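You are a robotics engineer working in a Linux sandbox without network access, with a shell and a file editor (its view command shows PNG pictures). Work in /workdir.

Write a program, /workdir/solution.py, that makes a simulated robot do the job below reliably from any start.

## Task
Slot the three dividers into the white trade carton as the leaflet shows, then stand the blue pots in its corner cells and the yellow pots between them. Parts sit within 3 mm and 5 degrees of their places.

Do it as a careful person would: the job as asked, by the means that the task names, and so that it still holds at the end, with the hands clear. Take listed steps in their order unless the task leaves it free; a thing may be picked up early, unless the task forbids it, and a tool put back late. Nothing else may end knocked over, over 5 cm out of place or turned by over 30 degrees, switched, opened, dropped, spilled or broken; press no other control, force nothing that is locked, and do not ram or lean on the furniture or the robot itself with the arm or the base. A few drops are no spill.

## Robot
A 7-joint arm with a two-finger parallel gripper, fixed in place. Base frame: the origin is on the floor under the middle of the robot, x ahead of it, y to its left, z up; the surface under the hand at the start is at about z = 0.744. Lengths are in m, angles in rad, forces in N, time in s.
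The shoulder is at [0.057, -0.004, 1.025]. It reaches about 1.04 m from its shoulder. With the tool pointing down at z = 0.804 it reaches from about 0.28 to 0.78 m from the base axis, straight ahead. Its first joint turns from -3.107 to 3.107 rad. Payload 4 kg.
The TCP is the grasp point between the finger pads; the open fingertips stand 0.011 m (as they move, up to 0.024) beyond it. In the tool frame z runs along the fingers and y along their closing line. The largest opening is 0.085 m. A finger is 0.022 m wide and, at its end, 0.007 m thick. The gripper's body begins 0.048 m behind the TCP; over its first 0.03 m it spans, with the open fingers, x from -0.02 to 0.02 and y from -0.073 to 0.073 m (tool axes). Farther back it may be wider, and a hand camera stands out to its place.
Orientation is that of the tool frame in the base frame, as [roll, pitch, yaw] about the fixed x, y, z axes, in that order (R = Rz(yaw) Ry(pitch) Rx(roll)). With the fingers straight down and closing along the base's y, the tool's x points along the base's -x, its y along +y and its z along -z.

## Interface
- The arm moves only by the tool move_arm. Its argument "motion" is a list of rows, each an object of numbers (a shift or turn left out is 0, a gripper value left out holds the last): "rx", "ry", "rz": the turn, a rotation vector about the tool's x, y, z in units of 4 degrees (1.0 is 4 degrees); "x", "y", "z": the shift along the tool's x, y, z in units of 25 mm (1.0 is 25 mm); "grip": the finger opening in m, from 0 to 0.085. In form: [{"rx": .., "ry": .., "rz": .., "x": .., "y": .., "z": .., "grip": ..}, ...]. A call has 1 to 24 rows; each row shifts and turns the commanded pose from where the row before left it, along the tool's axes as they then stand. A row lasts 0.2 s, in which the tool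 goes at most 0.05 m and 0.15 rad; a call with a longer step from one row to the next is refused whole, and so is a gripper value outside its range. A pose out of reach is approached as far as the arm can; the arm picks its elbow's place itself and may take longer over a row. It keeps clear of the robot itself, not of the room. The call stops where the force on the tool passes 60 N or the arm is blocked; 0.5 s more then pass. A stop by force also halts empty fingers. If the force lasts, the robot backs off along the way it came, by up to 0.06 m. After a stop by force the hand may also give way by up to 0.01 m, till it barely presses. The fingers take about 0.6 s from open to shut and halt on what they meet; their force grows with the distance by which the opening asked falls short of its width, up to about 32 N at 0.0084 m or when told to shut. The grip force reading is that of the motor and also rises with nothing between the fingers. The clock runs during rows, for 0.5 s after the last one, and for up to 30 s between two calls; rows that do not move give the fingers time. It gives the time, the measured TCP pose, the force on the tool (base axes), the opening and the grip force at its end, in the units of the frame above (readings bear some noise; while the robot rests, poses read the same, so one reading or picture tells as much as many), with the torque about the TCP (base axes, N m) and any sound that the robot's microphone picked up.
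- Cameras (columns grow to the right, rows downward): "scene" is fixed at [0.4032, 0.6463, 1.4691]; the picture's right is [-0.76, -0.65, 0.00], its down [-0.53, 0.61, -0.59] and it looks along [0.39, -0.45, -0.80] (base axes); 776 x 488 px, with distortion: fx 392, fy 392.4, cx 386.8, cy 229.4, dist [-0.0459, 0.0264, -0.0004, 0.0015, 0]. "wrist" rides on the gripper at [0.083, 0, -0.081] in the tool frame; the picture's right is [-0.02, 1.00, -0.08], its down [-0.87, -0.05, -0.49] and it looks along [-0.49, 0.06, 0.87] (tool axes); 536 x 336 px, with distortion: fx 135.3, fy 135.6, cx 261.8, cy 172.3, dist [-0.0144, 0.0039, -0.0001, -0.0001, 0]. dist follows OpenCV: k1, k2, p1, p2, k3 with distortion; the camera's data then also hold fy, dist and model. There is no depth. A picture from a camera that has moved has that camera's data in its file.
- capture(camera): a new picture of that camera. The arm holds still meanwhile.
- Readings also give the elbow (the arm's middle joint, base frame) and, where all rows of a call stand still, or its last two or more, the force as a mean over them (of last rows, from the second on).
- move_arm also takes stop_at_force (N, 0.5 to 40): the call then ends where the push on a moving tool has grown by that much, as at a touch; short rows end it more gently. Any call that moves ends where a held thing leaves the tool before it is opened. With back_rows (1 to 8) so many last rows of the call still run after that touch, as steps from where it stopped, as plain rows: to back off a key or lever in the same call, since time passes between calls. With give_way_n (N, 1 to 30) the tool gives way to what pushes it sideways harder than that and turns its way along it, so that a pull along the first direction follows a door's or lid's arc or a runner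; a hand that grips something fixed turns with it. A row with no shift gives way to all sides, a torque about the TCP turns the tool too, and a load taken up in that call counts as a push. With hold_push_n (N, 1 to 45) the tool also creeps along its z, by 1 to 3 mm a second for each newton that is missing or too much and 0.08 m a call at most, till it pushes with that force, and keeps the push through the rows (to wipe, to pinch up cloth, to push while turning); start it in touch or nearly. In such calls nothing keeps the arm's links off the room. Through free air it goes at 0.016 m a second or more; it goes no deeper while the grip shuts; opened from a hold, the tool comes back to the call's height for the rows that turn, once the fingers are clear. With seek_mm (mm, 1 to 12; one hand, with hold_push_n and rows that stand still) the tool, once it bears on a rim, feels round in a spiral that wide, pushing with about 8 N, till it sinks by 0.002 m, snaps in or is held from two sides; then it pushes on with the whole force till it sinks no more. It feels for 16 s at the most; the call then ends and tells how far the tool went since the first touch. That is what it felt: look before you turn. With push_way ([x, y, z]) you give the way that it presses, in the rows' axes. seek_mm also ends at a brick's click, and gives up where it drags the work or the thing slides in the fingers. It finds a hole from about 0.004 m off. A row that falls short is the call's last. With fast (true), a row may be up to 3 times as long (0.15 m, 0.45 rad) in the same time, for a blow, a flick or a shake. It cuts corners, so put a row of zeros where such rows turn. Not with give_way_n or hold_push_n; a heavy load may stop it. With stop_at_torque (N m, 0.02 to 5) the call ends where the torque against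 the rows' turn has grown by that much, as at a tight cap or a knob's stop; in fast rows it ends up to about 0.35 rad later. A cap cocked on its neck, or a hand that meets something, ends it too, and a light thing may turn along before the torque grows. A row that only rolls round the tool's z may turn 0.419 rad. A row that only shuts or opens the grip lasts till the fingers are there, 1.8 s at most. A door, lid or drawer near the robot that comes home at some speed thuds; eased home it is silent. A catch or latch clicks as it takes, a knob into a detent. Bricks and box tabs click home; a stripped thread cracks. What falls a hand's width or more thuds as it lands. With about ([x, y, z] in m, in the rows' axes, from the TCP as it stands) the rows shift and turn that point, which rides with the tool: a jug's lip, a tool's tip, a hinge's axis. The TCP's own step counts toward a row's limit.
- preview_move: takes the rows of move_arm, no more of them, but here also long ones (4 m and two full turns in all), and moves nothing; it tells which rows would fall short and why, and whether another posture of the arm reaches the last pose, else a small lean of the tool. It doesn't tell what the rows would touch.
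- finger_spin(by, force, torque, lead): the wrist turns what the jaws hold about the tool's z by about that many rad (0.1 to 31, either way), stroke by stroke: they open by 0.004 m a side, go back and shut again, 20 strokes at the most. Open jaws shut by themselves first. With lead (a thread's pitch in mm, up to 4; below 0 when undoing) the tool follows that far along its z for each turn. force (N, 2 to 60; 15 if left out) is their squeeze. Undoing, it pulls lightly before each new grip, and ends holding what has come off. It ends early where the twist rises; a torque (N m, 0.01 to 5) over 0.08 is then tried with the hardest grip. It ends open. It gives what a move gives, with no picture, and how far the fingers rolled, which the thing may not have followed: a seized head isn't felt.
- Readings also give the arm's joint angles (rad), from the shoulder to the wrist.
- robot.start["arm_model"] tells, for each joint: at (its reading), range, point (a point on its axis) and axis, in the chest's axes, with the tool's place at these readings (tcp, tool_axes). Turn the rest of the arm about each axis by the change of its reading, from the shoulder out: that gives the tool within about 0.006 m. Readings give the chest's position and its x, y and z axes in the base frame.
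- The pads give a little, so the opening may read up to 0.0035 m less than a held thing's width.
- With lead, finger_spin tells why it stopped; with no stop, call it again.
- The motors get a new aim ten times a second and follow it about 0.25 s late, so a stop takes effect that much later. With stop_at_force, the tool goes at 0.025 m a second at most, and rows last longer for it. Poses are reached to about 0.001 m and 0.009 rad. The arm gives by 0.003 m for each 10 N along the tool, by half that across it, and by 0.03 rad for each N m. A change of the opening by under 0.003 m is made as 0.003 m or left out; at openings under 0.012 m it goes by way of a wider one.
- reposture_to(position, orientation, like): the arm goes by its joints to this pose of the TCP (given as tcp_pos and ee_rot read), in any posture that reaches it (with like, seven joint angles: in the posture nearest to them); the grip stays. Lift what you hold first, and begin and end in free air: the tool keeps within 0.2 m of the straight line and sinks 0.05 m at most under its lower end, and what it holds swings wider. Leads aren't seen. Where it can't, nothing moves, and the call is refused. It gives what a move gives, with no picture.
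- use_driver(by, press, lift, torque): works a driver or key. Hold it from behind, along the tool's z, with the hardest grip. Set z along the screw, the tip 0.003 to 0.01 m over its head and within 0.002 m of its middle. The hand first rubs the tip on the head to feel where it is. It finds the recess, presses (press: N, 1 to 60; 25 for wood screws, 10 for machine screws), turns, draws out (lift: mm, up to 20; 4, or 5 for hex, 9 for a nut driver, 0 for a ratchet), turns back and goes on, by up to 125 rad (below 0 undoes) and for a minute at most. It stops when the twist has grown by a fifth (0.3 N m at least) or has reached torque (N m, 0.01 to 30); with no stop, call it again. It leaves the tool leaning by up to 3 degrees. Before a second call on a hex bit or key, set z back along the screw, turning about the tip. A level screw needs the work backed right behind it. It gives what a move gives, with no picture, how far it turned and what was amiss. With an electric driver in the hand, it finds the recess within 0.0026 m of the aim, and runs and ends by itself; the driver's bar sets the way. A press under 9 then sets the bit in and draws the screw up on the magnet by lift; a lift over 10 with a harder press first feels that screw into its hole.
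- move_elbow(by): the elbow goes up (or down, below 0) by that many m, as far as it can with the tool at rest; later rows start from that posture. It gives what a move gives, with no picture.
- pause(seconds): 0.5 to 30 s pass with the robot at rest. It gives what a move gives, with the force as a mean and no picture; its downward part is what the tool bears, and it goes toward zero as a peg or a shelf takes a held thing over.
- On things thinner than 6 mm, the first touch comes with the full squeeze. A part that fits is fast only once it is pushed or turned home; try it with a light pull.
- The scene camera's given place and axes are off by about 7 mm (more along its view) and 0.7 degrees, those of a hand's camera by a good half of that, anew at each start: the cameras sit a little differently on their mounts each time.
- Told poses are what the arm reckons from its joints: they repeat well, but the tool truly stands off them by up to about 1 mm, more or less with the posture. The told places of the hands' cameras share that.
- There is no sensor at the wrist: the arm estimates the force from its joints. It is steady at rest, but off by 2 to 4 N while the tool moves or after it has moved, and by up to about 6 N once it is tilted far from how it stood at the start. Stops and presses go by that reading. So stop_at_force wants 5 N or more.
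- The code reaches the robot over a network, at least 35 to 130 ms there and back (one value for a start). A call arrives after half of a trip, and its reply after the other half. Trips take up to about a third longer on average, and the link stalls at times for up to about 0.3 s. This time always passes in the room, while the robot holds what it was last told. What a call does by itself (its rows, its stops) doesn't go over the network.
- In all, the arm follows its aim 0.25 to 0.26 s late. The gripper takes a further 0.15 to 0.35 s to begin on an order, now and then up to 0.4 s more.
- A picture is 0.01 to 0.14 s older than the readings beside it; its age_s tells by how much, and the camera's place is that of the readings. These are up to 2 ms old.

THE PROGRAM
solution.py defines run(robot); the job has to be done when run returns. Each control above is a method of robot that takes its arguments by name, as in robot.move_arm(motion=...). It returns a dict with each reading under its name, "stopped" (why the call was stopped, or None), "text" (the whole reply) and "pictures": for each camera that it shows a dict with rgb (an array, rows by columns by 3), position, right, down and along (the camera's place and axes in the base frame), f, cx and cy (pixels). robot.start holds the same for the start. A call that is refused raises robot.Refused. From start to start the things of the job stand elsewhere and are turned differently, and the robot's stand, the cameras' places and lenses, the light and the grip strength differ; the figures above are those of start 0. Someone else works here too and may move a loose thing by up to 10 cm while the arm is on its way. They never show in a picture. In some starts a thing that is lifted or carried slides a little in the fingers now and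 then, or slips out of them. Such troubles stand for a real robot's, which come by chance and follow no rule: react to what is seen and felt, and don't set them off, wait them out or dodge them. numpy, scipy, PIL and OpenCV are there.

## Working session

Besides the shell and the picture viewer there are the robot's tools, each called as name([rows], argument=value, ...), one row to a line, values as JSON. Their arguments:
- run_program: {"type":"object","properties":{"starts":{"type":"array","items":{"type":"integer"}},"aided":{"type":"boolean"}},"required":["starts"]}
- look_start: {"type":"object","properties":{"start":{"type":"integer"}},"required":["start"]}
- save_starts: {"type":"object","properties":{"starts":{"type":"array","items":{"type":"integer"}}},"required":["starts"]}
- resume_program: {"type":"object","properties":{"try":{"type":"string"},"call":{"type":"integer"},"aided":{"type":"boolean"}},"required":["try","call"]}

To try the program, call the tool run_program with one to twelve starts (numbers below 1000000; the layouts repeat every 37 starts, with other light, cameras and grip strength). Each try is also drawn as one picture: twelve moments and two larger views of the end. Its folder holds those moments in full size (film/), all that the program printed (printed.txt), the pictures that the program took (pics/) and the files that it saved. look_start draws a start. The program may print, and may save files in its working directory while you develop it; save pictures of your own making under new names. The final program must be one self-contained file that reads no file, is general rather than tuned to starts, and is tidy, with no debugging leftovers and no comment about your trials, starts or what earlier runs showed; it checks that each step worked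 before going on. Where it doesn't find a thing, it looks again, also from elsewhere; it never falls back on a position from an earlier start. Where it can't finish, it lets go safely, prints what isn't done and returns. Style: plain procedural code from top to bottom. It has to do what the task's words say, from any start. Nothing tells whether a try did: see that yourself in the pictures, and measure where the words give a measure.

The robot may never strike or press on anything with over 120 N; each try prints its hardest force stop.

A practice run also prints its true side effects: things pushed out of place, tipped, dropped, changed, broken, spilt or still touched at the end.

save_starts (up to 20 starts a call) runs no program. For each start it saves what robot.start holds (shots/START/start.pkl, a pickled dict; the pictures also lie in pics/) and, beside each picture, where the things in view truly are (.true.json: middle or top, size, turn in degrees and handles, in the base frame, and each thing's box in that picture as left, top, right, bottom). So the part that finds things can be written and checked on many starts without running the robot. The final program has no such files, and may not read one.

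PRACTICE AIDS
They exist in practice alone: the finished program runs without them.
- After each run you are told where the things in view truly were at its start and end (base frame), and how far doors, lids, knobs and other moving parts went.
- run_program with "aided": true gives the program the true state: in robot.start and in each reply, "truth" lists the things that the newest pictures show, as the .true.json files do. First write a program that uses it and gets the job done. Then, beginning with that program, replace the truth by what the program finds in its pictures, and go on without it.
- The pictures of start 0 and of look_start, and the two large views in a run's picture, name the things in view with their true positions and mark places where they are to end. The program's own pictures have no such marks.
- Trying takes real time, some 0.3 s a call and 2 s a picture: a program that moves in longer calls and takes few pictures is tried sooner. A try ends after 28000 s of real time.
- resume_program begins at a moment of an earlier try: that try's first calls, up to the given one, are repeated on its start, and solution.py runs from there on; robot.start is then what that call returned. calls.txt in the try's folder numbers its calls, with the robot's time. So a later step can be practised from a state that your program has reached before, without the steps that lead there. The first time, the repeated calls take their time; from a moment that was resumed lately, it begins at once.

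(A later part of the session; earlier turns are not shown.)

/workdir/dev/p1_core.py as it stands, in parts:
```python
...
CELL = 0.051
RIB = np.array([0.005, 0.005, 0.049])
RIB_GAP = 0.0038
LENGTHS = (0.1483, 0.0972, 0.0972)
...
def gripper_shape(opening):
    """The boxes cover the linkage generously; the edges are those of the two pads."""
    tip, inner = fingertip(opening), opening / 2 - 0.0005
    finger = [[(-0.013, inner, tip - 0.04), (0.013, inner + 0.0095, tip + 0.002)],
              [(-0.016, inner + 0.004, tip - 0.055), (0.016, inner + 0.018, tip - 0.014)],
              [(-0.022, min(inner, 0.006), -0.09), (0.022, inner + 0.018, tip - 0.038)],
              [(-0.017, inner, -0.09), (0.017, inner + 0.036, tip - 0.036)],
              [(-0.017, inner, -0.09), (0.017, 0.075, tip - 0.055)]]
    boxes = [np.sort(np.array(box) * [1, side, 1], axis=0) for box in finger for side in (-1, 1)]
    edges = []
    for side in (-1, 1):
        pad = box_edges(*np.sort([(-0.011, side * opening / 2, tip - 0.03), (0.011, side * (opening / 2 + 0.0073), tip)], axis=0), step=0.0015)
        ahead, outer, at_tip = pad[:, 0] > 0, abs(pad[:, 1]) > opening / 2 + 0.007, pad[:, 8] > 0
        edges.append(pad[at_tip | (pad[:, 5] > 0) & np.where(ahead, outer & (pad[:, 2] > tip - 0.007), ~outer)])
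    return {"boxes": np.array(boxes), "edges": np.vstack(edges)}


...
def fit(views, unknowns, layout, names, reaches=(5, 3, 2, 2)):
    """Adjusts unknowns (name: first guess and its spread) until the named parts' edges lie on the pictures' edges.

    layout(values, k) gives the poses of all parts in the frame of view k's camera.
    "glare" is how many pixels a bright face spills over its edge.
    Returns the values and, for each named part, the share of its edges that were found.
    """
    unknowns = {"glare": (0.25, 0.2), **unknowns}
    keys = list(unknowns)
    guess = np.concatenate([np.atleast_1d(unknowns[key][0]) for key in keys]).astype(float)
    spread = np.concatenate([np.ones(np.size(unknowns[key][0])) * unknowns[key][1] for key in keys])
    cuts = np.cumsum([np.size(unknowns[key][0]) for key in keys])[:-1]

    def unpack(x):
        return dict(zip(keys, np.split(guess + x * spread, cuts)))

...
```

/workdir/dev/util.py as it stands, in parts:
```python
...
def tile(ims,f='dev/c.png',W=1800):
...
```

```bash
cd /workdir; cat dev/util.py; echo ------; cat dev/t_cal.py; echo ------; cat dev/t4.py; echo -----; cat dev/motion0.py; echo ------; cat solution.py | sed -n 1,400p
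```

```text
import pickle,glob,sys,time,numpy as np,cv2
np.set_printoptions(precision=2,suppress=True,linewidth=200)
from scipy.spatial.transform import Rotation
def draw(views,matches,sc=3,crop=True,pad=15):
    out=[]
    for k,v in enumerate(views):
        im=cv2.resize(v['image'][...,::-1].clip(0,255).astype(np.uint8),None,fx=sc,fy=sc,interpolation=cv2.INTER_CUBIC)
        P=[]
        for kk,n,m in matches:
            if kk!=k: continue
            for p,e,s,nn in zip(m['found'],m['error'],m['strength'],m['normal']):
                q=(p+e*nn+0.5)*sc-0.5; P.append(q)
                cv2.circle(im,tuple(np.round(q).astype(int)),1,(0,255,0) if abs(e)<0.8 and s>5 else (0,0,255),-1)
        if crop and P:
            lo=np.maximum(np.min(P,0)-pad*sc,0).astype(int);hi=(np.max(P,0)+pad*sc).astype(int); im=im[lo[1]:hi[1],lo[0]:hi[0]]
        out.append(im)
    return out
def tile(ims,f='dev/c.png',W=1800):
    rows=[[]]
    for i in ims:
        if sum(j.shape[1] for j in rows[-1])+i.shape[1]>W and rows[-1]: rows.append([])
        rows[-1].append(i[:,:W])
    M=np.zeros((sum(max(i.shape[0] for i in r) for r in rows),max(sum(i.shape[1] for i in r) for r in rows),3),np.uint8);y=0
    for r in rows:
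        x=0
        for i in r: M[y:y+i.shape[0],x:x+i.shape[1]]=i;x+=i.shape[1]
        y+=max(i.shape[0] for i in r)
    cv2.imwrite(f,M)
def toolpose(r):
    M=np.eye(4);M[:3,:3]=Rotation.from_euler('xyz',r['ee_rot']).as_matrix();M[:3,3]=r['tcp_pos'];return M
def thing(e,n): return [t for t in e['truth'] if n in t['name']]
------
from util import *
from p1_core import *
import p1_core
def calib(L,show=False,names=['carton','gripper']):
    E=[e for e in L if e['tag']=='cal']
    V=[make_view(e['pic'],e['r']['grip_width']) for e in E]
    Ms=[np.linalg.inv(toolpose(e['r']))@v['camera'] for e,v in zip(E,V)]
    mount=frame(np.mean([m[:3,3] for m in Ms],0),Rotation.from_matrix([m[:3,:3] for m in Ms]).mean().as_rotvec())
    for v in V: v['tool']=v['camera']@np.linalg.inv(mount)
    c=thing(E[-1],'carton')[0]
    U={'xy':(np.array(c['centre'][:2])+0.002,0.01),'yaw':(np.radians(c['yaw']+1),0.1),'z':(c['foot_top_z'][0]+0.003,0.01),'s':(1.0,0.03),'mt':(np.zeros(3),0.004),'mr':(np.zeros(3),0.007)}
    for k in range(len(V)): U[k]=(np.zeros(6),np.array([0.0004]*3+[0.001]*3))
    def layout(v,k):
        eye=np.linalg.inv(frame(v['mt'])@mount@frame(turn=v['mr']))
        back=eye@np.linalg.inv(V[k]['tool']@frame(v[k][:3],v[k][3:]))
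        return {'gripper':eye,'carton':back@scaled(standing(*v['xy'],v['z'][0],v['yaw'][0]),v['s'][0])}
    t=time.time();v,q=fit(V,U,layout,names,(10,7,4,3,2,2))
    e=np.concatenate([m['error'][(m['strength']>10)&~m['crease']] for _,_,m in fit.last])
    calib.row=np.r_[(v['xy']-c['centre'][:2])*1000,np.degrees(v['yaw'][0])-c['yaw'],(v['z'][0]-np.mean([c['foot_top_z'][0],c['foot_top_z'][1]-c['size'][0]*56/156,c['centre'][2]-c['size'][0]*28/156]))*1000,v['s'][0]*156-c['size'][0]*1000,v['mt']*1000,np.degrees(v['mr']),v['glare'],q['carton'],np.median(abs(e))*1.48]
    if show:
        print('dxy',(v['xy']-c['centre'][:2])*1000,'dyaw %.2f'%(np.degrees(v['yaw'][0])-c['yaw']),'dz %.2f'%((v['z'][0]-np.mean([c['foot_top_z'][0],c['foot_top_z'][1]-c['size'][0]*56/156,c['centre'][2]-c['size'][0]*28/156]))*1000),'dL %.2f'%(v['s'][0]*156-c['size'][0]*1000),'mt',v['mt']*1000,'mr',np.degrees(v['mr']),'q %.2f mad %.3f'%(q['carton'],np.median(abs(e))*1.48),'jit',np.std([v[k] for k in range(len(V))],0)*1000,'%.1fs'%(time.time()-t))
    return V,v,mount,frame(v['mt'])@mount@frame(turn=v['mr'])
if __name__=='__main__':
    for f in sorted(glob.glob('runs/007_*/log.pkl')):
        print(f[9:16],end=' ')
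        V,v,_,_=calib(pickle.load(open(f,'rb')),True)
        if 'start29' in f: tile(draw(V,fit.last,4))
    print({k:x*1000 for k,x in fit.sd.items() if isinstance(k,str)})
------
from t_cal import *
from collections import defaultdict
rows=[]
def collect(V,lay,matches):
    for k,n,m in matches:
        P=m['points'];M=lay(k)[n];p0=project(V[k],apply(M,P))
        J=np.stack([np.sum((project(V[k],apply(M,P+0.0005*np.eye(3)[a]*(np.sign(P[:,a:a+1]) if a<2 else 1)))-p0)*m['normal'],1)*2 for a in range(3)],1)
        for i in range(len(P)):
            if m['strength'][i]<8: continue
            nn={2:1}.get(n,n)
            if n=='gripper': nn='g%.0f'%(V[k]['opening']*100)
            off=[0,V[k]['opening']/2,fingertip(V[k]['opening'])] if n=='gripper' else [0,0,0]
            rows.append(({(str(nn),'xyz'[a],round((abs(P[i,a])-off[a])*1000,1)):J[i,a] for a in range(3) if abs(m['edges'][i,3+a])<0.5},m['error'][i],m['weight'][i]))
R=[]
for f in sorted(glob.glob('runs/007_*/log.pkl')):
    L=pickle.load(open(f,'rb'))
    V,v0,m0,m=calib(L); R.append(calib.row)
    if 'start10' in f: continue
    E=[e for e in L if e['tag'] in('cal','block')]+[e for e in L if e['tag']=='over'][:1]+[e for e in L if e['tag']=='pre'][:1]+[e for e in L if e['tag'] in('above','hover')][:4]
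    V=[make_view(e['pic'],e['r']['grip_width']) for e in E]
    for v in V: v['tool']=v['camera']@np.linalg.inv(m0)
    b=thing(E[7],'divider block')[0]
    U={'xy':(v0['xy'],0.01),'yaw':(v0['yaw'],0.1),'z':(v0['z'],0.01),'s':(thing(E[0],'carton')[0]['size'][0]/0.156,0.002),'mt':(v0['mt'],0.004),'mr':(v0['mr'],0.007),'b':(np.r_[b['centre'][:2],np.radians(b['yaw'])],np.array([.003,.003,.05]))}
    for j in range(3): U['d%d'%j]=(np.zeros(3),np.array([0.001,0.0005,0.03]))
    for k in range(len(V)): U[k]=(np.zeros(6),np.array([0.0004]*3+[0.001]*3))
    def layout(v,k):
        eye=np.linalg.inv(frame(v['mt'])@m0@frame(turn=v['mr']))
        back=eye@np.linalg.inv(V[k]['tool']@frame(v[k][:3],v[k][3:]));s=v['s'][0]
        P={'gripper':eye,'carton':back@scaled(standing(*v['xy'],v['z'][0],v['yaw'][0]),s)}
        if k<10:
            P['block']=B=back@scaled(standing(*v['b'][:2],v['z'][0],v['b'][2]),s)
            for j in range(3): d=v['d%d'%j];P[j]=B@frame((d[0],d[1]+GROOVE_PITCH*(1-j),GROOVE_FLOOR),(d[2],0,0))
        else: P[0 if k<12 else 1]=eye@scaled(frame((0 if k<12 else .018,0,0.05*s),(np.pi,0,0)),s)
        return P
    v,q=fit(V,U,layout,['carton','gripper','block',0,1,2],(4,3,2,2))
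    print(f[9:16],{a:round(float(b),2) for a,b in q.items()},(v['mt']-v0['mt'])*1000,np.degrees(v['mr']-v0['mr']),v['glare'],np.array([v['d%d'%j]*[1000,1000,57.3] for j in range(3)]).ravel())
    collect(V,lambda k:layout(v,k),[x for x in fit.last if x[0]<10 or x[1] in('carton','gripper')])
print(np.mean(R,0),np.std(R,0))
keys=sorted({k for r in rows for k in r[0]}); A=np.zeros((len(rows),len(keys)));e=np.array([r[1] for r in rows]);w0=np.array([r[2] for r in rows])
for i,r in enumerate(rows):
    for k,x in r[0].items(): A[i,keys.index(k)]=x
x=np.zeros(len(keys))
for it in range(8):
    w=w0/(1+((e+A@x)/0.5)**2); N=A.T@(A*w[:,None])+np.eye(len(keys)); x=-np.linalg.solve(N,A.T@(w*e))
print('; '.join('%s %s%.1f %+.2f(%.2f)'%(*k,a,b) for k,a,b in zip(keys,x,np.sqrt(np.diag(np.linalg.inv(N))))))
-----
import numpy as np, pickle
from scipy.spatial.transform import Rotation as Rot

S = {}
LOG = []

def pose(r):
    return np.array(r['tcp_pos']), Rot.from_euler('xyz', r['ee_rot']).as_matrix()

def down(yaw, tilt=0.0):
    return Rot.from_euler('z', yaw).as_matrix() @ np.diag([-1., 1, -1]) @ Rot.from_euler('y', tilt).as_matrix()

def goto(p, R, grip=None, step=0.04, quiet=False, **kw):
    robot = S['robot']
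    p = np.array(p, float)
    p0, R0 = S['cmd']
    rv = Rot.from_matrix(R0.T @ R).as_rotvec()
    n = int(max(1, np.ceil(np.linalg.norm(p - p0) / step), np.ceil(np.linalg.norm(rv) / 0.14)))
    rows = []
    for k in range(n):
        Rk = R0 @ Rot.from_rotvec(rv * k / n).as_matrix()
        d = Rk.T @ (p - p0) / n / 0.025
        w = np.degrees(rv / n) / 4
        row = dict(x=d[0], y=d[1], z=d[2], rx=w[0], ry=w[1], rz=w[2])
        row = {a: float(b) for a, b in row.items()}
        if grip is not None: row['grip'] = grip
        rows.append(row)
    S['cmd'] = (p, R)
    for i in range(0, n, 24):
        r = robot.move_arm(motion=rows[i:i + 24], **kw)
        if r['stopped'] or 'out of reach' in r['text']:
            S['cmd'] = pose(r)
            print([l for l in r['text'].split('\n') if 'out of' in l or 'stopped' in l])
            break
    S['r'] = r
    p1, R1 = pose(r)
    if not quiet:
        print('goto', np.round(p, 4), 'err', np.round((p1 - p) * 1000, 2), np.round(np.degrees(Rot.from_matrix(R.T @ R1).as_rotvec()), 2), r['wrist_force'], r['joint angles'], r['t'], [l for l in r['text'].split('\n') if 'sound' in l or 'heard' in l])
    return r

def grip(w):
    r = S['r'] = S['robot'].move_arm(motion=[{'grip': w}])
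    print('grip', w, r['grip_width'], r['finger_force'])
    return r

def snap(tag, cam='wrist'):
    x = S['robot'].capture(camera=cam)
    LOG.append(dict(tag=tag, pic=x['pictures'][cam], truth=x.get('truth'), r={k: v for k, v in S['r'].items() if k not in ('pictures', 'truth')}))
    return x

def wrap(a, lo, period=np.pi):
    return (a - lo) % period + lo
------
import numpy as np, pickle
from scipy.spatial.transform import Rotation as Rot

S = {}
LOG = []

def pose(r):
    return np.array(r['tcp_pos']), Rot.from_euler('xyz', r['ee_rot']).as_matrix()

def down(yaw, tilt=0.0):
    return Rot.from_euler('z', yaw).as_matrix() @ np.diag([-1., 1, -1]) @ Rot.from_euler('y', tilt).as_matrix()

def goto(p, R, grip=None, step=0.04, quiet=False, **kw):
    robot = S['robot']
    p = np.array(p, float)
    p0, R0 = S['cmd']
    rv = Rot.from_matrix(R0.T @ R).as_rotvec()
    n = int(max(1, np.ceil(np.linalg.norm(p - p0) / step), np.ceil(np.linalg.norm(rv) / 0.14)))
    rows = []
    for k in range(n):
        Rk = R0 @ Rot.from_rotvec(rv * k / n).as_matrix()
        d = Rk.T @ (p - p0) / n / 0.025
        w = np.degrees(rv / n) / 4
        row = dict(x=d[0], y=d[1], z=d[2], rx=w[0], ry=w[1], rz=w[2])
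        row = {a: float(b) for a, b in row.items()}
        if grip is not None: row['grip'] = grip
        rows.append(row)
    S['cmd'] = (p, R)
    for i in range(0, n, 24):
        r = robot.move_arm(motion=rows[i:i + 24], **kw)
        if r['stopped'] or 'out of reach' in r['text']:
            S['cmd'] = pose(r)
            print([l for l in r['text'].split('\n') if 'out of' in l or 'stopped' in l])
            break
    S['r'] = r
    p1, R1 = pose(r)
    if not quiet:
        print('goto', np.round(p, 4), 'err', np.round((p1 - p) * 1000, 2), np.round(np.degrees(Rot.from_matrix(R.T @ R1).as_rotvec()), 2), r['wrist_force'], r['joint angles'], r['t'], [l for l in r['text'].split('\n') if 'sound' in l or 'heard' in l])
    return r

def grip(w):
    r = S['r'] = S['robot'].move_arm(motion=[{'grip': w}])
    pass
    return r

def snap(tag, cam='wrist'):
    x = S['robot'].capture(camera=cam)
    LOG.append(dict(tag=tag, pic=x['pictures'][cam], truth=x.get('truth'), r={k: v for k, v in S['r'].items() if k not in ('pictures', 'truth')}))
    return x

def wrap(a, lo, period=np.pi):
    return (a - lo) % period + lo

up = np.array([0, 0, 1.])
def run(robot):
    try: job(robot)
    finally: pickle.dump(LOG, open('log.pkl', 'wb'))

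def things(name):
    return [t for t in LOG[-1]['truth'] if name in t['name']]

def go(p, yaw, lean=(0, 0), g=None, **kw):
    az = np.arctan2(p[1], p[0])
    yaw = az + wrap(yaw - az, np.radians(-340), 2 * np.pi)
    R = down(yaw) @ Rot.from_rotvec([lean[0], lean[1], 0]).as_matrix()
    if abs(yaw - S['yaw']) > 2.5:
        for f in (1 / 3, 1 / 2):
            S['yaw'] += (yaw - S['yaw']) * f
            goto(S['cmd'][0] * (1 - f) + p * f, down(S['yaw']), g, quiet=True)
    S['yaw'] = yaw
    return goto(p, R, g, quiet=True, **kw)

def view(C, yaw, dist, lean=(0, 0), tag='v', g=0.085):
    R = down(yaw) @ Rot.from_rotvec([lean[0], lean[1], 0]).as_matrix()
    p = C - R @ (np.array([0.08, 0, -0.08]) + dist * np.array([-0.2, 0, 0.98]))
    go(p, yaw, lean, g); snap(tag)

def inhand(name, tag):
    p, R = pose(S['r'])
    T = S['r'].get('truth') or []
    T = [t for t in T if name in t['name']]
    if not T: print(tag, 'none'); return
    t = min(T, key=lambda t: np.linalg.norm(t['centre'] - p))
    print('INHAND', name, tag, np.round(R.T @ (t['centre'] - p) * 1000), 'tilt', t['tilt'], 'w', S['r']['grip_width'], S['r']['finger_force'], S['r']['t'])

def job(robot):
    r = robot.start
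    S.update(robot=robot, r=r, cmd=pose(r))
    LOG.append(dict(tag='scene', pic=r['pictures']['scene'], truth=r['truth'], r=None))
    H = np.array([0.52, 0.12, 1.05])
    r = S['r'] = robot.reposture_to(position=list(H), orientation=[np.pi, 0, np.pi], like=[-0.25, 0.55, -0.9, 1.35, 0.4, 1.4, 2.5])
    print(r['joint angles'], r['t'], r['tcp_pos'])
    S['cmd'] = (H, down(0)); S['yaw'] = 0
    snap('high')
    c = things('carton')[0]
    C = np.array(c['centre']); C[2] = c['foot_top_z'][1]
    az = np.arctan2(C[1], C[0])
    for y, d, lean in [(0, 0.26, (0, 0)), (-10, 0.2, (0.35, 0)), (-20, 0.2, (-0.35, 0)), (-90, 0.16, (0, 0)), (-135, 0.2, (0, 0.3)), (-180, 0.18, (0, 0))]:
        view(C, az + np.radians(y), d, lean, 'cal')
    lo = np.radians(-105)
    b = (things('divider block') or things('short divider'))[0]
    B = np.array(b['centre']); B[2] = C[2]
    view(B, 0, 0.22, tag='block')
    view(B, wrap(np.radians(b['yaw']), lo), 0.18, tag='block')
    for k in range(3):
        for again in range(2):
            t = (things('long divider') + things('short divider'))[k]
            yaw = wrap(np.radians(t['yaw']), lo)
            off = 0.0 if k == 0 else 0.018
            P = np.array(t['centre']) - down(yaw)[:, 0] * off; P[2] = t['foot_top_z'][1]
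            if not again:
                go(P + up * 0.11, yaw, g=0.022); snap('over')
        go(P + up * 0.04, yaw); snap('pre')
        go(P + up * 0.0, yaw, stop_at_force=8)
        grip(0.0); snap('held'); inhand(t['name'], 'held')
        go(P + up * 0.03, yaw, step=0.01)
        go(P + up * 0.11, yaw); inhand(t['name'], 'lifted')
        c = (things('carton') or [c])[0]
        C = np.array(c['centre']); C[2] = c['foot_top_z'][1]
        cy = wrap(np.radians(c['yaw'] + (90 if k else 0)), lo)
        Q = C - down(cy)[:, 0] * off + down(cy)[:, 1] * [0, 0.025, -0.025][k]
        go(Q + up * 0.11, cy); inhand(t['name'], 'carried'); snap('above')
        go(Q + up * 0.058, cy); snap('hover'); inhand(t['name'], 'hover')
        if k == 0:
            for d in ([0.0005, 0, 0], [0.001, 0, 0], [0.001, 0.0005, 0], [0.001, 0.001, 0], [0.0005, 0.0005, 0], [0.0005, 0.0005, -0.003]):
                go(Q + up * 0.058 + d, cy); snap('step'); LOG[-1]['cmd'] = S['cmd']
        go(Q + up * 0.11, cy)
        go(P + up * 0.11, yaw); go(P + up * 0.02, yaw); inhand(t['name'], 'back'); go(P, yaw, stop_at_force=6); grip(0.022); go(P + up * 0.11, yaw); snap('over')
    pots = [t for t in robot.start['truth'] if 'yellow sleeve' in t['name']] + [t for t in robot.start['truth'] if 'blue tab' in t['name']]
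    M = np.mean([t['centre'] for t in pots], 0) + up * 0.04
    view(M, np.arctan2(M[1], M[0]), 0.22, tag='tray')
    cy = np.radians(c['yaw']); u = np.array([np.cos(cy), np.sin(cy), 0]); v = np.cross(up, u); s = c['size'][0] / 0.156
    for t, (i, j) in zip(pots, [(0, 1), (0, -1), (1, 1), (1, -1), (-1, 1), (-1, -1)]):
        yaw = -0.8
        for h in (0.1, 0.04):
            P = np.array(t['centre']); P[2] = t['foot_top_z'][1]
            go(P + up * h, yaw, g=0.062)
            if h < 0.05: snap('potpre')
            t = min([x for x in S['r']['truth'] + LOG[-1]['truth'] if x['name'] == t['name']] or [t], key=lambda x: np.linalg.norm(np.subtract(x['centre'], t['centre'])))
        P = np.array(t['centre']); P[2] = t['foot_top_z'][1]
        go(P + up * 0.04, yaw)
        go(P + up * 0.003, yaw, stop_at_force=8)
        grip(0.0); inhand(t['name'], 'held')
        go(P + up * 0.1, yaw); inhand(t['name'], 'lifted')
        yaw = wrap(cy + np.pi / 4, -1.3, np.pi / 2)
        Q = C + u * i * 0.051 * s + v * j * 0.0255 * s + up * (0.004 + t['size'][2] + 0.003 - c['size'][2])
        go(Q + up * 0.1, yaw); snap('pothover'); inhand(t['name'], 'carried')
        go(Q + up * 0.06, yaw)
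        go(Q - up * 0.002, yaw, stop_at_force=6)
        grip(t['size'][0] + 0.006)
        go(Q + up * 0.1, yaw)
    view(C, az, 0.2, tag='end')
    print(' ' * 2600)
```

```bash
cd /workdir; cat > dev/show.py <<'E'
from util import *
f,sc=sys.argv[1],float(sys.argv[2]);ims=[]
for g in sorted(glob.glob(f)):
    L=pickle.load(open(g,'rb'))
    for t in sys.argv[3:]:
        t,_,i=t.partition(':')
        E=[e for e in L if e['tag']==t]
        for e in (E if not i else [E[int(j)] for j in i.split(',') if -len(E)<=int(j)<len(E)]):
            im=cv2.resize(e['pic']['rgb'][...,::-1],None,fx=sc,fy=sc,interpolation=cv2.INTER_CUBIC).copy()
            cv2.putText(im,g.split('/')[1]+' '+t,(5,15),0,0.5,(0,0,255),1);ims.append(im)
tile(ims)
E
python dev/show.py 'runs/007_*/log.pkl' 1.1 high
```

```text
(no output)
```

View /workdir/dev/c.png

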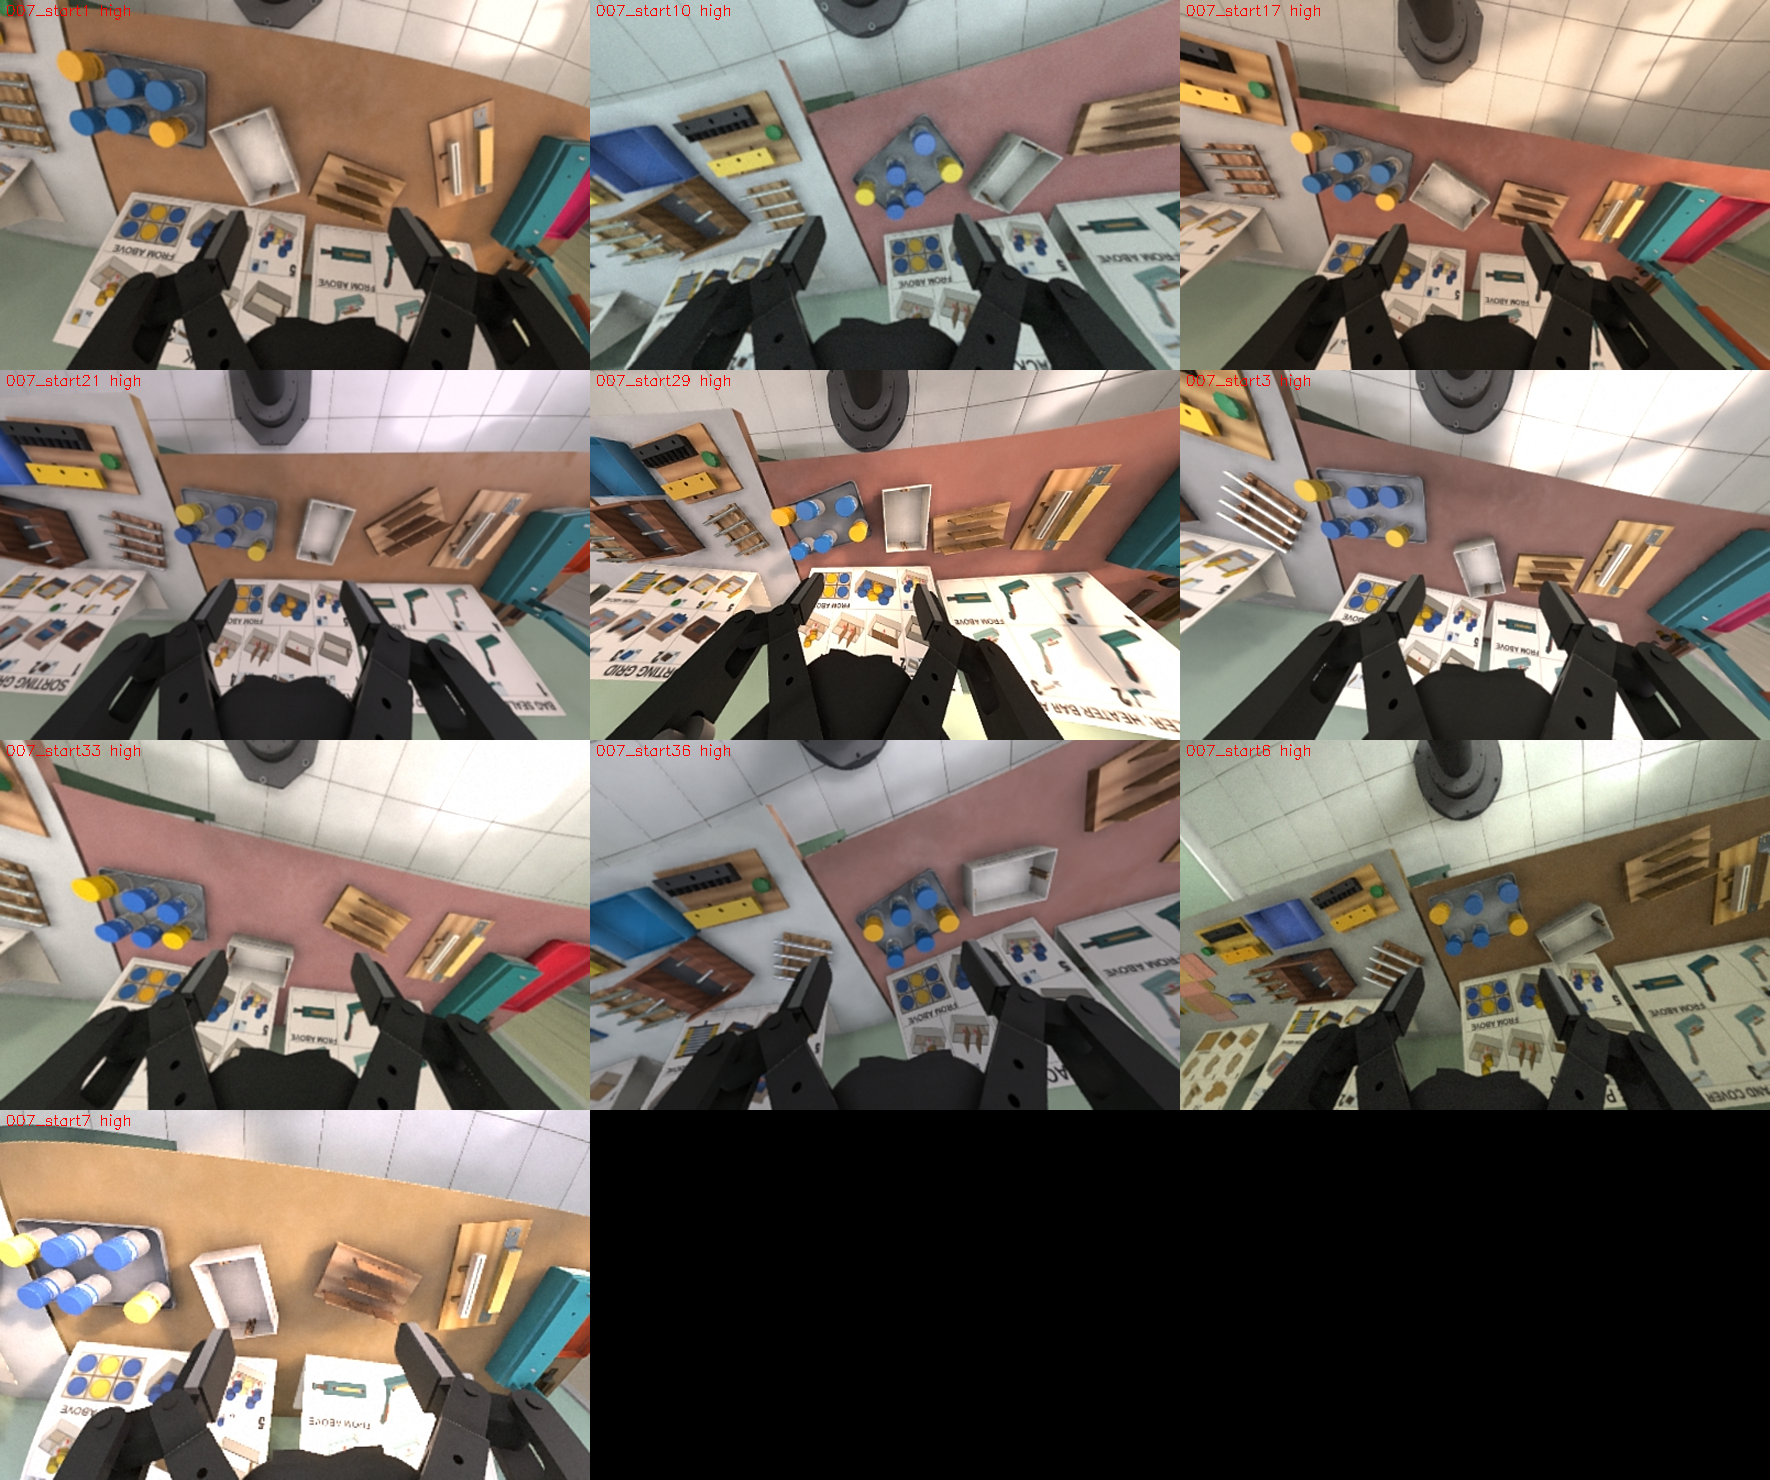

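```bash
cd /workdir; cat > dev/t5.py <<'E'
from util import *
ims=[]
for g in sorted(glob.glob('runs/007_*/log.pkl'))[:8]:
    L=pickle.load(open(g,'rb'))
    e=[e for e in L if e['tag']=='hover'][0]
    p=e['pic'];f=p['f'];cx,cy=p['cx'],p['cy']
    M=np.array([[520/f,0,225-cx*520/f],[0,520/f,480-cy*520/f]])
    im=cv2.warpAffine(p['rgb'][...,::-1],M,(450,720),flags=cv2.INTER_CUBIC)
    cv2.putText(im,g.split('/')[1]+' f%d'%f,(5,15),0,0.5,(0,0,255),1);ims.append(im)
tile(ims)
E
python dev/t5.py
```

```text
(no output)
```

View /workdir/dev/c.png

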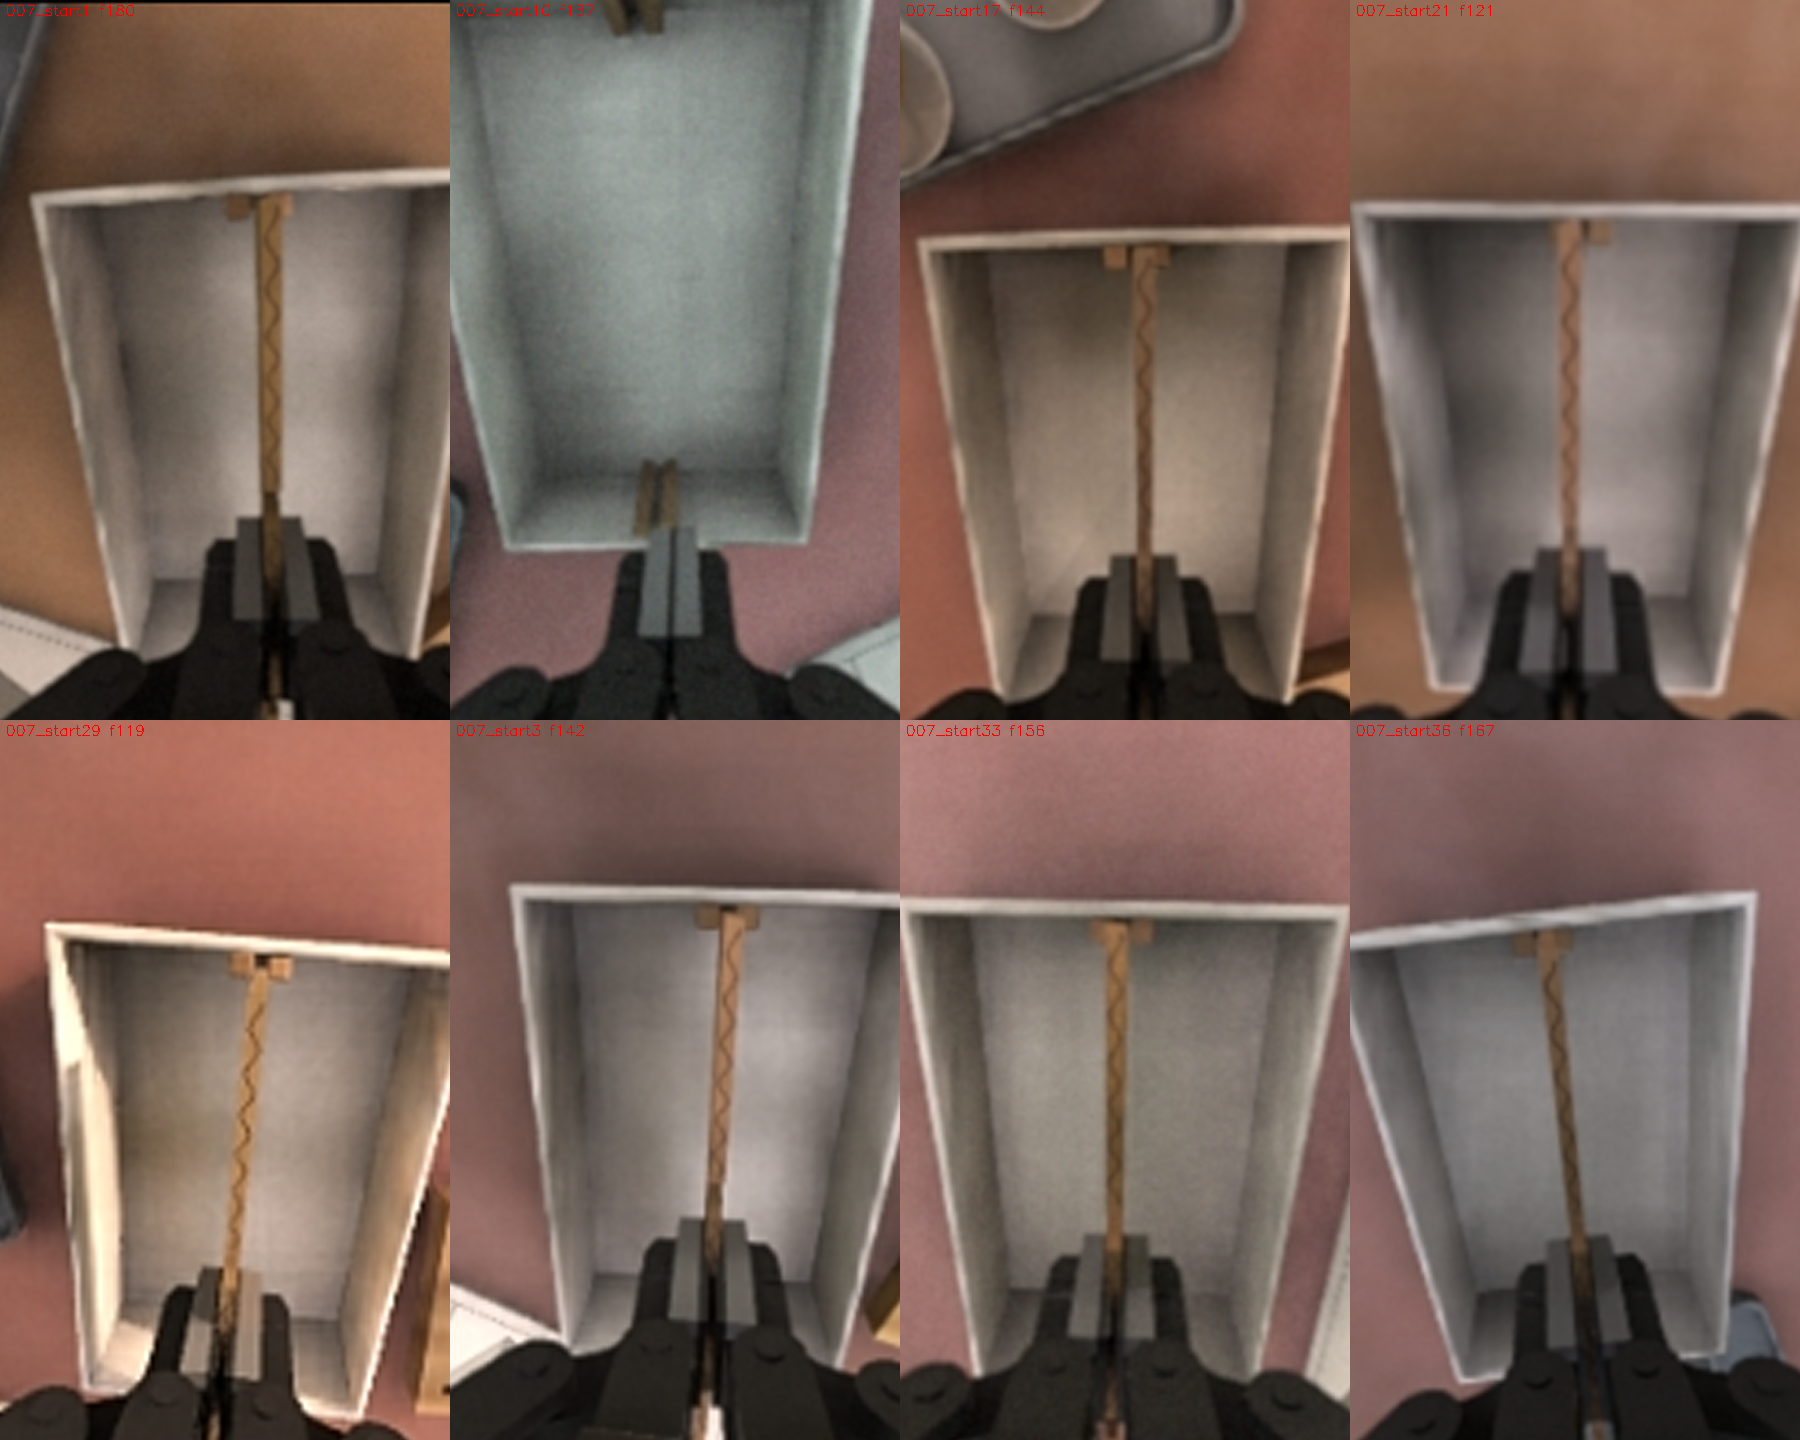

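```bash
cd /workdir; python - <<'E'
import re
s=open('dev/p1_core.py').read()
s=s.replace("RIB = np.array([0.005, 0.005, 0.049])","RIB = np.array([0.0052, 0.0052, 0.054])").replace("RIB_GAP = 0.0038","RIB_GAP = 0.004")
s=s.replace('"glare": (0.25, 0.2)','"glare": (0.0, 0.1)').replace("opening / 2 + 0.0073","opening / 2 + 0.0063").replace("opening / 2 + 0.007,","opening / 2 + 0.006,")
open('dev/p1_core.py','w').write(s)
E
python dev/t4.py | tail -3
python - <<'E'
import pickle,json,glob,numpy as np
s=pickle.load(open('shots/0/start.pkl','rb'))
print([j['range'] for j in s['arm_model']['joints']] if 'joints' in s['arm_model'] else s['arm_model'])
T=json.load(open(glob.glob('shots/0/pics/*scene.true.json')[0]))
T=T if isinstance(T,list) else T.get('things',T)
for t in T:
    if 'leaf' in t['name'] or 'sheet' in t['name'] or 'carton' in t['name']: print(t)
print([t['name'] for t in T])
for g in sorted(glob.glob('runs/007_*/log.pkl')):
    L=pickle.load(open(g,'rb'));o=[]
    for e in L:
        if e['tag'] in('high','hover','held','pothover'):
            r=e['r'];p=r['tcp_pos'];rel=r['ee_rot'][2]-np.pi-np.arctan2(p[1],p[0]-.06)
            o.append((round(np.hypot(p[0]-.06,p[1]),2),int((np.degrees(rel+np.pi-r['joint angles'][6])+180)%360-180)))
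    print(g[9:16],' '.join('%.2f:%d'%x for x in o))
E
```

```text
start7/ {'carton': 0.8, 'gripper': 0.72, 'block': 0.93, 0: 0.87, 1: 0.73, 2: 0.88} [0.14 0.16 0.04] [-0.06 -0.07 -0.03] [-0.14] [ 0.17  0.08  0.04  0.14  0.11  0.14 -0.76 -0.26 -0.18]
[-0.07 -0.04  0.18 -0.47  0.12 -1.13  0.55 -0.24  0.26  0.05  0.05 -0.09  0.92  0.21] [0.62 0.45 0.25 0.4  0.41 0.96 1.32 3.02 0.19 0.21 0.25 0.06 0.04 0.04]
0 x74.1 -0.01(0.10); 0 y1.5 +0.03(0.03); 0 z50.0 -0.07(0.08); 1 x48.6 -0.09(0.06); 1 y1.5 +0.03(0.02); 1 z50.0 -0.12(0.05); block x86.6 +0.07(0.02); block y53.0 +0.02(0.02); block z0.0 +0.37(0.09); block z19.3 -0.18(0.04); carton x69.8 -0.34(0.03); carton x75.0 +0.29(0.02); carton x78.0 -0.04(0.02); carton y2.0 +0.06(0.03); carton y7.2 +0.12(0.03); carton y49.5 +0.20(0.02); carton y52.5 -0.05(0.02); carton z0.0 +0.34(0.15); carton z54.0 +0.15(0.07); carton z56.0 +0.01(0.03); g0 x11.0 +0.93(0.44); g0 y0.0 +0.26(0.04); g0 y6.3 -0.47(0.08); g0 z0.0 -2.05(0.68); g2 x11.0 -1.10(0.20); g2 y0.0 -0.03(0.03); g2 y6.3 +0.33(0.11); g2 z0.0 -1.31(0.30); g9 x11.0 -0.07(0.07); g9 y0.0 -0.01(0.04); g9 y6.3 -0.18(0.07); g9 z0.0 -0.05(0.08)
{'at': [-0.66898, 0.66968, -1.20375, 1.39015, 0.61977, 1.49261, 2.63929], 'range': [[-3.05433, 3.05433], [-2.19911, 2.19911], [-3.05433, 3.05433], [0.03491, 2.53073], [-3.05433, 3.05433], [-2.04204, 2.04204], [-3.05433, 3.05433]], 'point': [[0.06, 0.0, -0.1284], [0.0567, -0.0042, 0.0], [0.1552, -0.0902, 0.1649], [0.2554, -0.1665, 0.3336], [0.4353, -0.0619, 0.321], [0.5278, -0.0109, 0.3127], [0.5277, -0.0107, 0.1452]], 'axis': [[0.0, 0.0, 1.0], [0.6202, 0.7845, 0.0], [-0.487, 0.385, -0.784], [-0.3516, 0.7353, 0.5794], [-0.8741, -0.4795, 0.0782], [-0.481, 0.8767, 0.0004], [0.0003, -0.0003, 1.0]], 'slides': [False, False, False, False, False, False, False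], 'tcp': [0.5276, -0.0107, 0.0032], 'tool_axes': [[-1.0, 0.0006, 0.0003], [0.0006, 1.0, 0.0003], [-0.0003, 0.0003, -1.0]]}
{'name': 'white trade carton', 'centre': [0.594, 0.126, 0.771], 'size': [0.155, 0.104, 0.055], 'yaw': -94.0, 'tilt': 0, 'foot_top_z': [0.744, 0.799], 'box': [434, 187, 518, 267]}
{'name': 'trade pack leaflet', 'centre': [0.806, 0.025, 0.876], 'size': [0.42, 0.193, 0.265], 'yaw': -86.0, 'tilt': 0, 'foot_top_z': [0.744, 1.009], 'box': [350, 26, 498, 236]}
['white trade carton', 'long divider', 'short divider', 'short divider', 'blue tab pot', 'blue tab pot', 'blue tab pot', 'blue tab pot', 'yellow sleeve pot', 'yellow sleeve pot', 'grey pot tray', 'trade pack leaflet', 'green knob', 'divider block']
start1/ 0.48:19 0.67:-2 0.52:36 0.66:-3 0.55:24 0.63:-4 0.50:28 0.53:28 0.52:28 0.48:30 0.46:30 0.58:23 0.57:24
start10 0.48:19 0.72:0 0.68:6 0.73:0 0.65:-19 0.71:-11 0.67:-21 0.62:-4 0.67:-3 0.60:-5 0.65:-3 0.65:-3 0.69:-2
start17 0.48:19 0.70:2 0.57:-16 0.66:4 0.60:13 0.63:5 0.56:15 0.55:20 0.59:18 0.59:18 0.62:15 0.51:22 0.55:21
start21 0.48:19 0.68:8 0.54:22 0.64:13 0.56:10 0.61:15 0.51:11 0.53:15 0.56:15 0.49:16 0.52:16 0.58:14 0.60:12
start29 0.48:19 0.64:8 0.50:24 0.60:10 0.52:10 0.56:11 0.47:11 0.49:15 0.50:15 0.44:17 0.45:17 0.55:15 0.56:16
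start3/ 0.47:19 0.73:-1 0.63:12 0.69:0 0.65:3 0.66:1 0.60:4 0.62:8 0.63:8 0.67:5 0.68:5 0.57:11 0.58:11
start33 0.48:19 0.66:-6 0.68:7 0.65:-6 0.70:6 0.63:-6 0.69:11 0.70:1 0.65:13 0.69:7 0.64:13 0.70:1 0.67:8
start36 0.48:19 0.72:3 0.64:7 0.68:6 0.67:11 0.65:7 0.65:14 0.66:8 0.62:11 0.64:10 0.60:12 0.69:5 0.64:9
start6/ 0.48:19 0.71:7 0.68:12 0.67:14 0.69:12 0.64:18 0.70:13 0.70:5 0.65:16 0.71:2 0.66:16 0.70:6 0.65:16
start7/ 0.48:19 0.65:-7 0.58:27 0.63:-8 0.61:16 0.60:-9 0.56:19 0.58:19 0.58:19 0.63:15 0.63:14 0.53:20 0.53:20
```

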